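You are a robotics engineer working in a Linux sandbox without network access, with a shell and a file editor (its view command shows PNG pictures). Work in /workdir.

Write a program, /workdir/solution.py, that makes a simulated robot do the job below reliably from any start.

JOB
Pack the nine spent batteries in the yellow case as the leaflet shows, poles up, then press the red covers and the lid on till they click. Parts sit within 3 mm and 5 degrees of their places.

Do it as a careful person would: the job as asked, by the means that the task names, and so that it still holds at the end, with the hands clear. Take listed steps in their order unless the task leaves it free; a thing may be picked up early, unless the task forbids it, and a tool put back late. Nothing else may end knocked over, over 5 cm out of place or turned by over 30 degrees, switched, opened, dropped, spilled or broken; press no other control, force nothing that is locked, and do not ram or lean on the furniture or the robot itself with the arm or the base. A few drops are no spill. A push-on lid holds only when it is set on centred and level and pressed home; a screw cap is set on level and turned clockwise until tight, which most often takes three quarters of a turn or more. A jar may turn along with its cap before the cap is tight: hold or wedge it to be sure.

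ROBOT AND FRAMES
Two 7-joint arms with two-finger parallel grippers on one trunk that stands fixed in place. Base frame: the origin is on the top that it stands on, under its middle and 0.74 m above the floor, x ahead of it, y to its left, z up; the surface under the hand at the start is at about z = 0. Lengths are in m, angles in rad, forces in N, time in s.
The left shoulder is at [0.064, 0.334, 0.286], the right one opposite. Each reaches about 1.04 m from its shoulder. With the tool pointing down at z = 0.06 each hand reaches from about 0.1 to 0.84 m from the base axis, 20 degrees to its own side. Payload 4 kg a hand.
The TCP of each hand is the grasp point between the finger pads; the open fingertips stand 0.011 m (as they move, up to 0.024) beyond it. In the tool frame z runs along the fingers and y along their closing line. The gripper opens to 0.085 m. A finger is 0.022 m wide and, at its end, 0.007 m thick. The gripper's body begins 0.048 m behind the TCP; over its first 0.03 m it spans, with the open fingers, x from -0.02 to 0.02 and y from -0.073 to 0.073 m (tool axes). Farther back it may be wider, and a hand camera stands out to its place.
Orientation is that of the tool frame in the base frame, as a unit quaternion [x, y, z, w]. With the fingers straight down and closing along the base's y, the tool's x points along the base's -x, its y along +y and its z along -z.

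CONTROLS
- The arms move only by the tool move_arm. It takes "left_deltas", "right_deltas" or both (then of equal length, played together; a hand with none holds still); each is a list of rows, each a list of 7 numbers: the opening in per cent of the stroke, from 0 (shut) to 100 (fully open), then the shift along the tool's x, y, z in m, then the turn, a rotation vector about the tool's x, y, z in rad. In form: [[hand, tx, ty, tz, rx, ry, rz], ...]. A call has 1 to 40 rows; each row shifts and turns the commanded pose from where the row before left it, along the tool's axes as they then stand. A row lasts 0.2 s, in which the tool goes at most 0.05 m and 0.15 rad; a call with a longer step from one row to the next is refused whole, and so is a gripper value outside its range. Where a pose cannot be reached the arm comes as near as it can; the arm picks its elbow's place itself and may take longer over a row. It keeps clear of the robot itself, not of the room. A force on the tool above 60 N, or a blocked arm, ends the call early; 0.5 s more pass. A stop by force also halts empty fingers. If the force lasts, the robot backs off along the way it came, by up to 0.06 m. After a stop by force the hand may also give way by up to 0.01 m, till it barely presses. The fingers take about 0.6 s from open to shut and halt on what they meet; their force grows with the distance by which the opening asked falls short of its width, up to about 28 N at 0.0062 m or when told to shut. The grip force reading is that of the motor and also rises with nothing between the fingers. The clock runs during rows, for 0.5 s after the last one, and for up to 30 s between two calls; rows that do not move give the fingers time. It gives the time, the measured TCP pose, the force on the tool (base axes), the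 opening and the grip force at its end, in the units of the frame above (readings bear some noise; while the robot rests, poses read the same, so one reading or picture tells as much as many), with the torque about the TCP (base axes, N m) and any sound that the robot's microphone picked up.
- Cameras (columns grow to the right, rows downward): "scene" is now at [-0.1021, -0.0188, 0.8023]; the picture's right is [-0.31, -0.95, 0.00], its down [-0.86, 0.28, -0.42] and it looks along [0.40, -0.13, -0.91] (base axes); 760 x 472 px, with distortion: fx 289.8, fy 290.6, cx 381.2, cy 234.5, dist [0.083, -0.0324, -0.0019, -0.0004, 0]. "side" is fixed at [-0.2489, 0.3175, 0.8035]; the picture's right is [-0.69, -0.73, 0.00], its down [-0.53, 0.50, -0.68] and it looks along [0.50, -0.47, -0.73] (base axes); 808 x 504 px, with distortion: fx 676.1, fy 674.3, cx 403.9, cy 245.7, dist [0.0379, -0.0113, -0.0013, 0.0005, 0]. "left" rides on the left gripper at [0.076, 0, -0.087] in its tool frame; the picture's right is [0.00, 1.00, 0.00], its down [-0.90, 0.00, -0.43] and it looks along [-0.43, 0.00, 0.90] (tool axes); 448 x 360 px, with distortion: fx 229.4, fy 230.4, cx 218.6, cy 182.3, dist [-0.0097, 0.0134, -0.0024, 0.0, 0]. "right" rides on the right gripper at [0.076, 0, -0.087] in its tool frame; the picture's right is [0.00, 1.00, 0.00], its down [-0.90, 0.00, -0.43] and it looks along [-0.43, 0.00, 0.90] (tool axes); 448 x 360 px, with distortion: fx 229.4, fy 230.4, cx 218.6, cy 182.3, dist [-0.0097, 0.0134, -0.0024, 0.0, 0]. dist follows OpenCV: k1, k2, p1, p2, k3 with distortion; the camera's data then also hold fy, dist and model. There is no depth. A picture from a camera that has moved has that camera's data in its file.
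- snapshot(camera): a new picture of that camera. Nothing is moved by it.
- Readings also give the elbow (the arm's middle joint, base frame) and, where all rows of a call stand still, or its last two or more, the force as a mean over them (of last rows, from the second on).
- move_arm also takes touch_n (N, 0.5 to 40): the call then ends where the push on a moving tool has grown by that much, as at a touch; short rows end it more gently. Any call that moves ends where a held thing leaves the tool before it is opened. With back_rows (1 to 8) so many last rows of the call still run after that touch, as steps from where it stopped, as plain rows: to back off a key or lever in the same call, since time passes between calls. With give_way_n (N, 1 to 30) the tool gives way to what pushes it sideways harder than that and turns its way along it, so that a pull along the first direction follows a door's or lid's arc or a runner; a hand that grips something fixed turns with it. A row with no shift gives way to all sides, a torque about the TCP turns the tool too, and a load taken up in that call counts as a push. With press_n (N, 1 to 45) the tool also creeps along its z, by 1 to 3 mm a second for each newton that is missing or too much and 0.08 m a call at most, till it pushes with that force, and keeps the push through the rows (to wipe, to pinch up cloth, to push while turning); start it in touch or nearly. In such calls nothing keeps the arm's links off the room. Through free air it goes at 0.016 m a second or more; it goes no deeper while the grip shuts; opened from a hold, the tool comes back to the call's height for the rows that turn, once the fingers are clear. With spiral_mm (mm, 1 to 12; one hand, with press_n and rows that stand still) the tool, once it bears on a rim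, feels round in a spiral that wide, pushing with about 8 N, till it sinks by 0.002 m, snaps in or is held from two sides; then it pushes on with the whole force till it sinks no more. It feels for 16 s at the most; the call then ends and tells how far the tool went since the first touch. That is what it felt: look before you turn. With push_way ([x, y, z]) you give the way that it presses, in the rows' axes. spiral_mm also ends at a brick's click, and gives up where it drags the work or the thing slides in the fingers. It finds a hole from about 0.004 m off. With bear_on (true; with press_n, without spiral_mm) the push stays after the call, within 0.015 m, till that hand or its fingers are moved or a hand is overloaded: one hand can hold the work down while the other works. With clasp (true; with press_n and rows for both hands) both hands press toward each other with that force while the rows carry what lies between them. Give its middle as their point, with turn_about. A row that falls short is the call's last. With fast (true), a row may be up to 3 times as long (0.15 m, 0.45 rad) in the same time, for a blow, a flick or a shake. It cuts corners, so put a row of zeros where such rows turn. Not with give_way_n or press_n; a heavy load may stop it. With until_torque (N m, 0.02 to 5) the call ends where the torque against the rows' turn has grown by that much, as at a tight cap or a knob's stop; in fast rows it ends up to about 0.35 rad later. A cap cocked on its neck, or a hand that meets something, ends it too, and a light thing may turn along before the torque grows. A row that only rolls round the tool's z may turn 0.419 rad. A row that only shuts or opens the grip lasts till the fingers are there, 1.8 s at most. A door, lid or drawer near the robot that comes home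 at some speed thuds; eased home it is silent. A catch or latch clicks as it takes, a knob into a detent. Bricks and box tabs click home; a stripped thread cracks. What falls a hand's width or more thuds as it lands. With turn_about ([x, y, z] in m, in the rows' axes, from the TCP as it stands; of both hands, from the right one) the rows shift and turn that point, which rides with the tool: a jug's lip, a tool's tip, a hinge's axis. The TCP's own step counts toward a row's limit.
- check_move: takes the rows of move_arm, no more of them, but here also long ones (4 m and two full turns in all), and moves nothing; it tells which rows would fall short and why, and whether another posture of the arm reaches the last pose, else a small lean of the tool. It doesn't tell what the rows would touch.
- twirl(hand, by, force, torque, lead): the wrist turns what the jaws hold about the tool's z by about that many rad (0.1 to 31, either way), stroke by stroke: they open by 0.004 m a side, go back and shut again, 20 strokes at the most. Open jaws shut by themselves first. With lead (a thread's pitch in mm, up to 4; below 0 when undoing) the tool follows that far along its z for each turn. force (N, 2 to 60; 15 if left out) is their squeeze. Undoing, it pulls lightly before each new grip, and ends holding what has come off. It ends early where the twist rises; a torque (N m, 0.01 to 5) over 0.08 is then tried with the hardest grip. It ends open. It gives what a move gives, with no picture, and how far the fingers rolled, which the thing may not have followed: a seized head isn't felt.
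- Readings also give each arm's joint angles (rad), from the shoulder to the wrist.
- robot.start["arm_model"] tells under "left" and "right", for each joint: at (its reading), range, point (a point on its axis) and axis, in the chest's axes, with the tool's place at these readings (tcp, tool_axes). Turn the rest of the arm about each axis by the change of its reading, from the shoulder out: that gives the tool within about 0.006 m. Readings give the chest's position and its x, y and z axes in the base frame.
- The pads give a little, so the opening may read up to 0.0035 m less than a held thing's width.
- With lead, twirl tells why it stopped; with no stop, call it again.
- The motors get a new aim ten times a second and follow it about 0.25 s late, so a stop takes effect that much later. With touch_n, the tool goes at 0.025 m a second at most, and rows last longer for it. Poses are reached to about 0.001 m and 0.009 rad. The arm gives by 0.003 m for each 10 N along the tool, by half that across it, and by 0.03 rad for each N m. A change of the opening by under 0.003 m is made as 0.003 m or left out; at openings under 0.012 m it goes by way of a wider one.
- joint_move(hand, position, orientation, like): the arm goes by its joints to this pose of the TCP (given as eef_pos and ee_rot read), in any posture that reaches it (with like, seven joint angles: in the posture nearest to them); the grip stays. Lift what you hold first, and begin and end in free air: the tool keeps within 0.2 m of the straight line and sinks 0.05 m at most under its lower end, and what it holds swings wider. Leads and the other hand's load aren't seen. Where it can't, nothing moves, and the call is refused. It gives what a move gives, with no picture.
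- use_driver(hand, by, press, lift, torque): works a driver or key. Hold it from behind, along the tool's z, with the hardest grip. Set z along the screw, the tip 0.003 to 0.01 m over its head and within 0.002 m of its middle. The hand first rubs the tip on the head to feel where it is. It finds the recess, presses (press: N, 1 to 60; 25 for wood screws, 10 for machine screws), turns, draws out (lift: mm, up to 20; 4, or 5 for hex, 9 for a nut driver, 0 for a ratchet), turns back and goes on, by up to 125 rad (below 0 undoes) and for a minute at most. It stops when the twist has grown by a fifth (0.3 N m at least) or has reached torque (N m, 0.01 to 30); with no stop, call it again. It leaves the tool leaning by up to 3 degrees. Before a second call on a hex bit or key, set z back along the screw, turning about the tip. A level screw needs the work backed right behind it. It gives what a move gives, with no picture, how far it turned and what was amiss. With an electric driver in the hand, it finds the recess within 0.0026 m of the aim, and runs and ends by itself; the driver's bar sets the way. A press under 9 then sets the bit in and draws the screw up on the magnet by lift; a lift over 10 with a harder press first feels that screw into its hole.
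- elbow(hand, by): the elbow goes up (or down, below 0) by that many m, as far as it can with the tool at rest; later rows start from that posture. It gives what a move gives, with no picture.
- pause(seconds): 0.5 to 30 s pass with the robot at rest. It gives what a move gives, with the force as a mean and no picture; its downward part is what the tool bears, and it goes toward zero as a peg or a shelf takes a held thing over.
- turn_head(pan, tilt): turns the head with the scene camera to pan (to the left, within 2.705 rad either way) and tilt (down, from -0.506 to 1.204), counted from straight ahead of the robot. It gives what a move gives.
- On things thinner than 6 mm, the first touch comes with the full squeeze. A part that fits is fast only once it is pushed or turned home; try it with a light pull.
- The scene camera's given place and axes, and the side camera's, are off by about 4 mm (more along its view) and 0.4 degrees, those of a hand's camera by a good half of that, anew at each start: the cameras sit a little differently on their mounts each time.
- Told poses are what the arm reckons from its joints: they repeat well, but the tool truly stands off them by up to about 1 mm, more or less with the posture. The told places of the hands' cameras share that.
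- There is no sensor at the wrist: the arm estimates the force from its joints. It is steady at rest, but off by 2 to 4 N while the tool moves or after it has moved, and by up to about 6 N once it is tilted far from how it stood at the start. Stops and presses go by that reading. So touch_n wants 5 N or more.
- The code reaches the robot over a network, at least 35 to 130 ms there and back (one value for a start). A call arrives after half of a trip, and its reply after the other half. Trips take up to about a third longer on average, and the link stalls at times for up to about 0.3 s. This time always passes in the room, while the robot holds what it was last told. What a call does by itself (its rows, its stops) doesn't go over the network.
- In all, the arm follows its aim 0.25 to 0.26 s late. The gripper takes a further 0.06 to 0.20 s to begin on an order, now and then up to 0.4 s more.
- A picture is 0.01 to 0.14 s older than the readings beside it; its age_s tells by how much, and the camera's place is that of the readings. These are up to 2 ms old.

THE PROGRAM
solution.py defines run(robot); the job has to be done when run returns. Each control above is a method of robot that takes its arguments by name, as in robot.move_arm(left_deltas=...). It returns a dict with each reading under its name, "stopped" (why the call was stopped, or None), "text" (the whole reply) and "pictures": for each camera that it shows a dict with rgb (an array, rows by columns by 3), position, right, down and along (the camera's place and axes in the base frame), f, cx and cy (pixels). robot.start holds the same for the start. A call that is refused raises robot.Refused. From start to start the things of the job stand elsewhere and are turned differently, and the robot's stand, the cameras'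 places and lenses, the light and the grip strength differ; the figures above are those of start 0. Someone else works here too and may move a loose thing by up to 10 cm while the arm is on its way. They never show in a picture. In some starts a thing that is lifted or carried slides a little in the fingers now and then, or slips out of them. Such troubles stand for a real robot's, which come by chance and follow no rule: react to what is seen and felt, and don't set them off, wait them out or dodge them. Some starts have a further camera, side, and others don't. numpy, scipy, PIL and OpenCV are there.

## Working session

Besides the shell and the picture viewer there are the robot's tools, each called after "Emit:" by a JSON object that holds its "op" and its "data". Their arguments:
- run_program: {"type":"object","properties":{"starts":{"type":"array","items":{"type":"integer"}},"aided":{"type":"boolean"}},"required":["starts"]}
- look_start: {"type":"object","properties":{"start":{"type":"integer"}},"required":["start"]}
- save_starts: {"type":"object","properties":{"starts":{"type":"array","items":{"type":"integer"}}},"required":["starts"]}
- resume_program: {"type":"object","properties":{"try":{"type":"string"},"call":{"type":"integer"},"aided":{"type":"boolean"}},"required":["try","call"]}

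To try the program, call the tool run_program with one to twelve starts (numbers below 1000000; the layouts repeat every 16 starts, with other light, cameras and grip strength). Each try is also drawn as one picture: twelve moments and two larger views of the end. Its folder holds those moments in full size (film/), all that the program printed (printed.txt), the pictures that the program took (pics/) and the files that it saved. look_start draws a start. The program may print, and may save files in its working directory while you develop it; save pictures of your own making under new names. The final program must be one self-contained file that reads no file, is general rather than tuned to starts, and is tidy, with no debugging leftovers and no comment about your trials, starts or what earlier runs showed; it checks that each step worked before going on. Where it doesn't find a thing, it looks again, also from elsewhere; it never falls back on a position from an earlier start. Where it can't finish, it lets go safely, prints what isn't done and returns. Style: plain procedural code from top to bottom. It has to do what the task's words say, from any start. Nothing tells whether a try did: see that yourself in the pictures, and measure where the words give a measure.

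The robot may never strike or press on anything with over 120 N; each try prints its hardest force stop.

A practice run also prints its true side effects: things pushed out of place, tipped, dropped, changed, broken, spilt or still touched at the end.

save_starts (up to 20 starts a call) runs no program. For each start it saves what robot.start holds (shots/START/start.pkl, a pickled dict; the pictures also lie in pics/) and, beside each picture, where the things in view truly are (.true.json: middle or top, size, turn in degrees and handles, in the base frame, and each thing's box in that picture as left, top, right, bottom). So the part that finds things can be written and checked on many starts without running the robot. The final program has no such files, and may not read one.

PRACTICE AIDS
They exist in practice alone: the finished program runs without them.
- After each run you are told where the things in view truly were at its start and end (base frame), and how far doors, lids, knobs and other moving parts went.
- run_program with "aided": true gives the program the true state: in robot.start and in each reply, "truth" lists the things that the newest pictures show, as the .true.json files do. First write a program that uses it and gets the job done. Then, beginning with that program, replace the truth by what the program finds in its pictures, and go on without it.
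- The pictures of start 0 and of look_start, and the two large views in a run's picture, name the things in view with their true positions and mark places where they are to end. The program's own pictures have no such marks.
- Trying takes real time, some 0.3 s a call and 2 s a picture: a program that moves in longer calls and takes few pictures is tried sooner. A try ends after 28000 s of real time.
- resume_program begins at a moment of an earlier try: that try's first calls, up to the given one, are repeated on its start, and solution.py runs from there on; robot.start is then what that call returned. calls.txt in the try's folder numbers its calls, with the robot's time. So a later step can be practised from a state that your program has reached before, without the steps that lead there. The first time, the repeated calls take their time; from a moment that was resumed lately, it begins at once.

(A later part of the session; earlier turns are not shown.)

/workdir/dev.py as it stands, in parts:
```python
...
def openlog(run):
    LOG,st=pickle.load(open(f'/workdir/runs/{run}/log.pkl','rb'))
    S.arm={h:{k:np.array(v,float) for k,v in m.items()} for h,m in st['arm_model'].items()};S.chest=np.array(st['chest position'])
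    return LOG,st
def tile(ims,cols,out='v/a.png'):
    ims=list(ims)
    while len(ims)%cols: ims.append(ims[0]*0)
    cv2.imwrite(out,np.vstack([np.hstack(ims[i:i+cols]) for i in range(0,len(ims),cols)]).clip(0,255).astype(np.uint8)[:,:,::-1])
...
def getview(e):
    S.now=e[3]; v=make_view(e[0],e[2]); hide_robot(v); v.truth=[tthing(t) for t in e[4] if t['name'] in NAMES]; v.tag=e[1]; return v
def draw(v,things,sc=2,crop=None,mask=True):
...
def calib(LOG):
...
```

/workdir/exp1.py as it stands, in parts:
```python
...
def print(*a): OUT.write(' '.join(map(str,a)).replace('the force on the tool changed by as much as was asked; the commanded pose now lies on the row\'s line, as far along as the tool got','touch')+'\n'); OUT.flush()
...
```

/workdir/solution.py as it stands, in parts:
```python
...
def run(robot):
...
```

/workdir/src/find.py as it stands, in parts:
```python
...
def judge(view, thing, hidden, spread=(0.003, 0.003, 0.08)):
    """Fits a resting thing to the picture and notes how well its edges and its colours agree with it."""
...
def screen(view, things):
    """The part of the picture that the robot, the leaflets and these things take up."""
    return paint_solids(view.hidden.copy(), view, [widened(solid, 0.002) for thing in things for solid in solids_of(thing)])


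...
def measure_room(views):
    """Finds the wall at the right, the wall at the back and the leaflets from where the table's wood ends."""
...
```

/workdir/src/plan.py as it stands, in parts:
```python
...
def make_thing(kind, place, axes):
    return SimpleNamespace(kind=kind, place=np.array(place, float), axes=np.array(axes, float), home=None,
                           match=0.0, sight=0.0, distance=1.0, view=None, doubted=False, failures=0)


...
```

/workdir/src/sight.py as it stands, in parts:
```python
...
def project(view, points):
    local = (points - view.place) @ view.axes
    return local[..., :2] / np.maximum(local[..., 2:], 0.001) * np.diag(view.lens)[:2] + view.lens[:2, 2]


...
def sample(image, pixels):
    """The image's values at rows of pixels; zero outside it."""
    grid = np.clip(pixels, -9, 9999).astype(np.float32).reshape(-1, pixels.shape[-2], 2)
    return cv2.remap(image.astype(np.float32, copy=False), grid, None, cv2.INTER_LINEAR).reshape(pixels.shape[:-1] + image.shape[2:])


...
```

View /workdir/v/a.png

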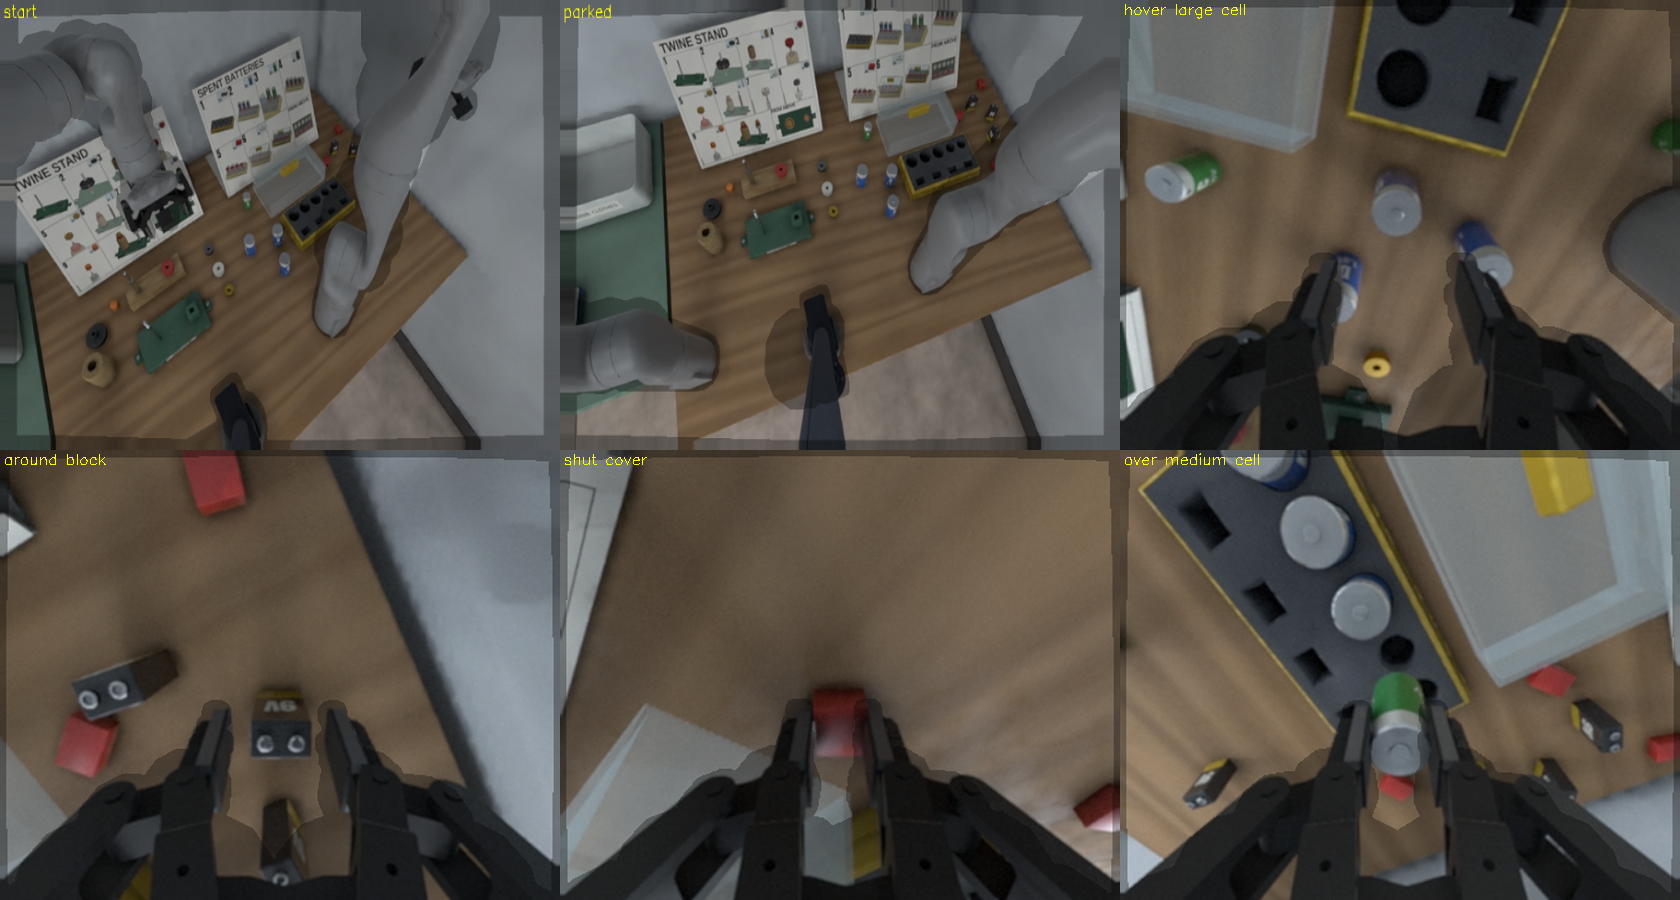

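```bash
cd /workdir; cat > t7.py <<'E'
exec(open('dev.py').read())
for run in('011_start1','011_start2','011_start3','011_start5','011_start9','011_start14'):
    LOG,st=openlog(run); S.leaflets=[]; H=[getview(e) for e in LOG[1:4]]; measure_room(H)
    v=H[1]; ys=S.side_wall+np.arange(.1,-.15,-.002)
    P=np.array([[(x,y,-.74) for y in ys] for x in np.arange(-.5,-.3,.01)]); g=sample(v.rgb,project(v,P)).mean((0,2))
    lo=g.argmin(); half=(g[:10].mean()+g[lo])/2; i=np.flatnonzero(g[:lo]>half)[-1]; half2=(g[-10:].mean()+g[lo])/2; j=lo+np.flatnonzero(g[lo:]>half2)[0]
    print(run,round(S.side_wall,3),'skirting foot',round(ys[i]-S.side_wall,3),'top (at floor level)',round(ys[j]-S.side_wall,3), 'wall if 0.08/0.1 high',[round((ys[j]-v.place[1])*(1.54-h)/1.54+v.place[1]-S.side_wall,3) for h in(.08,.1)])
E
python3 t7.py
```

```text
011_start1 -0.794 skirting foot -0.006 top (at floor level) -0.072 wall if 0.08/0.1 high [np.float64(-0.029), np.float64(-0.019)]
011_start2 -0.502 skirting foot -0.002 top (at floor level) -0.048 wall if 0.08/0.1 high [np.float64(-0.022), np.float64(-0.015)]
011_start3 -0.453 skirting foot -0.016 top (at floor level) -0.058 wall if 0.08/0.1 high [np.float64(-0.034), np.float64(-0.028)]
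011_start5 -0.447 skirting foot -0.008 top (at floor level) -0.05 wall if 0.08/0.1 high [np.float64(-0.027), np.float64(-0.021)]
011_start9 -0.447 skirting foot -0.004 top (at floor level) -0.046 wall if 0.08/0.1 high [np.float64(-0.023), np.float64(-0.017)]
011_start14 -0.454 skirting foot -0.002 top (at floor level) -0.044 wall if 0.08/0.1 high [np.float64(-0.021), np.float64(-0.015)]
```

```bash
cd /workdir; cat > t8.py <<'E'
exec(open('dev.py').read())
ims=[]
for run in('011_start1','011_start2','011_start3','011_start5','011_start9','011_start14'):
    LOG,st=openlog(run); calib(LOG)
    for e in LOG:
        if e[1] in('hover lid','over lid','mouth lid','left lid','over cover'):
            v=getview(e); S.things=[t for t in v.truth if t.kind!='case']
            c=make_thing('case',S.case.place+[.002,-.002,0],S.case.axes)
            hid=screen(v,[t for t in S.things if t.kind!='lid' or e[1] in('hover lid','over cover')])
            m=judge(v,c,hid,(.003,.003,.02)); print(run[4:],e[1],round(m,2),round(c.sight,2),((c.place-S.case.place)*1e3)[:2].round(1),end=' | ')
            if run in('011_start1','011_start3') and e[1]!='over cover': v.hidden=hid; ims.append(draw(v,[c],1,mask=False))
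    print()
tile(ims,4)
E
python3 t8.py | sed 's/start[0-9]* //g'
```

```text
over cover 0.58 0.14 [0.3 0.3] | over cover 0.61 0.16 [ 0.5 -1.2] | over cover 0.62 0.22 [ 0.2 -0.5] | over cover 0.54 0.11 [0.3 0.8] | hover lid 0.54 0.11 [-1.4  0.1] | over lid 0.05 0.23 [-0.3 -0.3] | mouth lid 0.0 0.19 [ 0.1 -1.9] | left lid 0.0 0.34 [ 7.5 -1.7] | 
over cover 0.68 0.22 [ 0.2 -0. ] | over cover 0.65 0.17 [0.  0.1] | over cover 0.58 0.13 [-0.3 -0.1] | over cover 0.5 0.08 [-0.  -0.5] | hover lid 0.5 0.09 [-0.7  0.2] | over lid 0.14 0.24 [ 0.4 -0.7] | mouth lid 0.06 0.21 [ 0.1 -1.4] | left lid 0.02 0.24 [ 0.6 -0.2] | 
over cover 0.55 0.11 [-1.3 -1. ] | over cover 0.43 0.12 [ 0.3 -0.4] | over cover 0.6 0.2 [0.5 0.4] | hover lid 0.59 0.22 [-0.6 -0.2] | over lid 0.04 0.36 [1.2 1.2] | mouth lid 0.0 0.3 [-0.   0.5] | left lid 0.0 0.37 [ 0.6 -1.5] | 
over cover 0.61 0.15 [ 0.3 -0.3] | over cover 0.59 0.13 [ 0.1 -0.1] | over cover 0.63 0.16 [ 0.1 -0.1] | over cover 0.49 0.09 [-0.   0.1] | hover lid 0.61 0.19 [-1.1  0.1] | over lid 0.55 0.22 [-0.8 -0.2] | 
over cover 0.47 0.07 [ 0. -1.] | over cover 0.57 0.16 [-0.5  0.2] | over cover 0.47 0.07 [ 0.  -0.6] | over cover 0.57 0.15 [0.2 0. ] | hover lid 0.64 0.19 [-1.3 -0.3] | over lid 0.09 0.24 [0.2 0.5] | mouth lid 0.01 0.21 [0.2 0.6] | left lid 0.0 0.26 [0.4 0.2] | 
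over cover 0.51 0.08 [ 0.2 -0.2] | over cover 0.64 0.21 [0.3 0.1] | over cover 0.62 0.17 [-0.1 -0.4] | over cover 0.62 0.16 [0.  0.4] | hover lid 0.59 0.14 [-1.1 -0.3] | over lid 0.09 0.23 [ 0.1 -0.5] | mouth lid 0.04 0.2 [-0.3 -1. ] | left lid 0.0 0.27 [ 3.3 -0.2] | 
```

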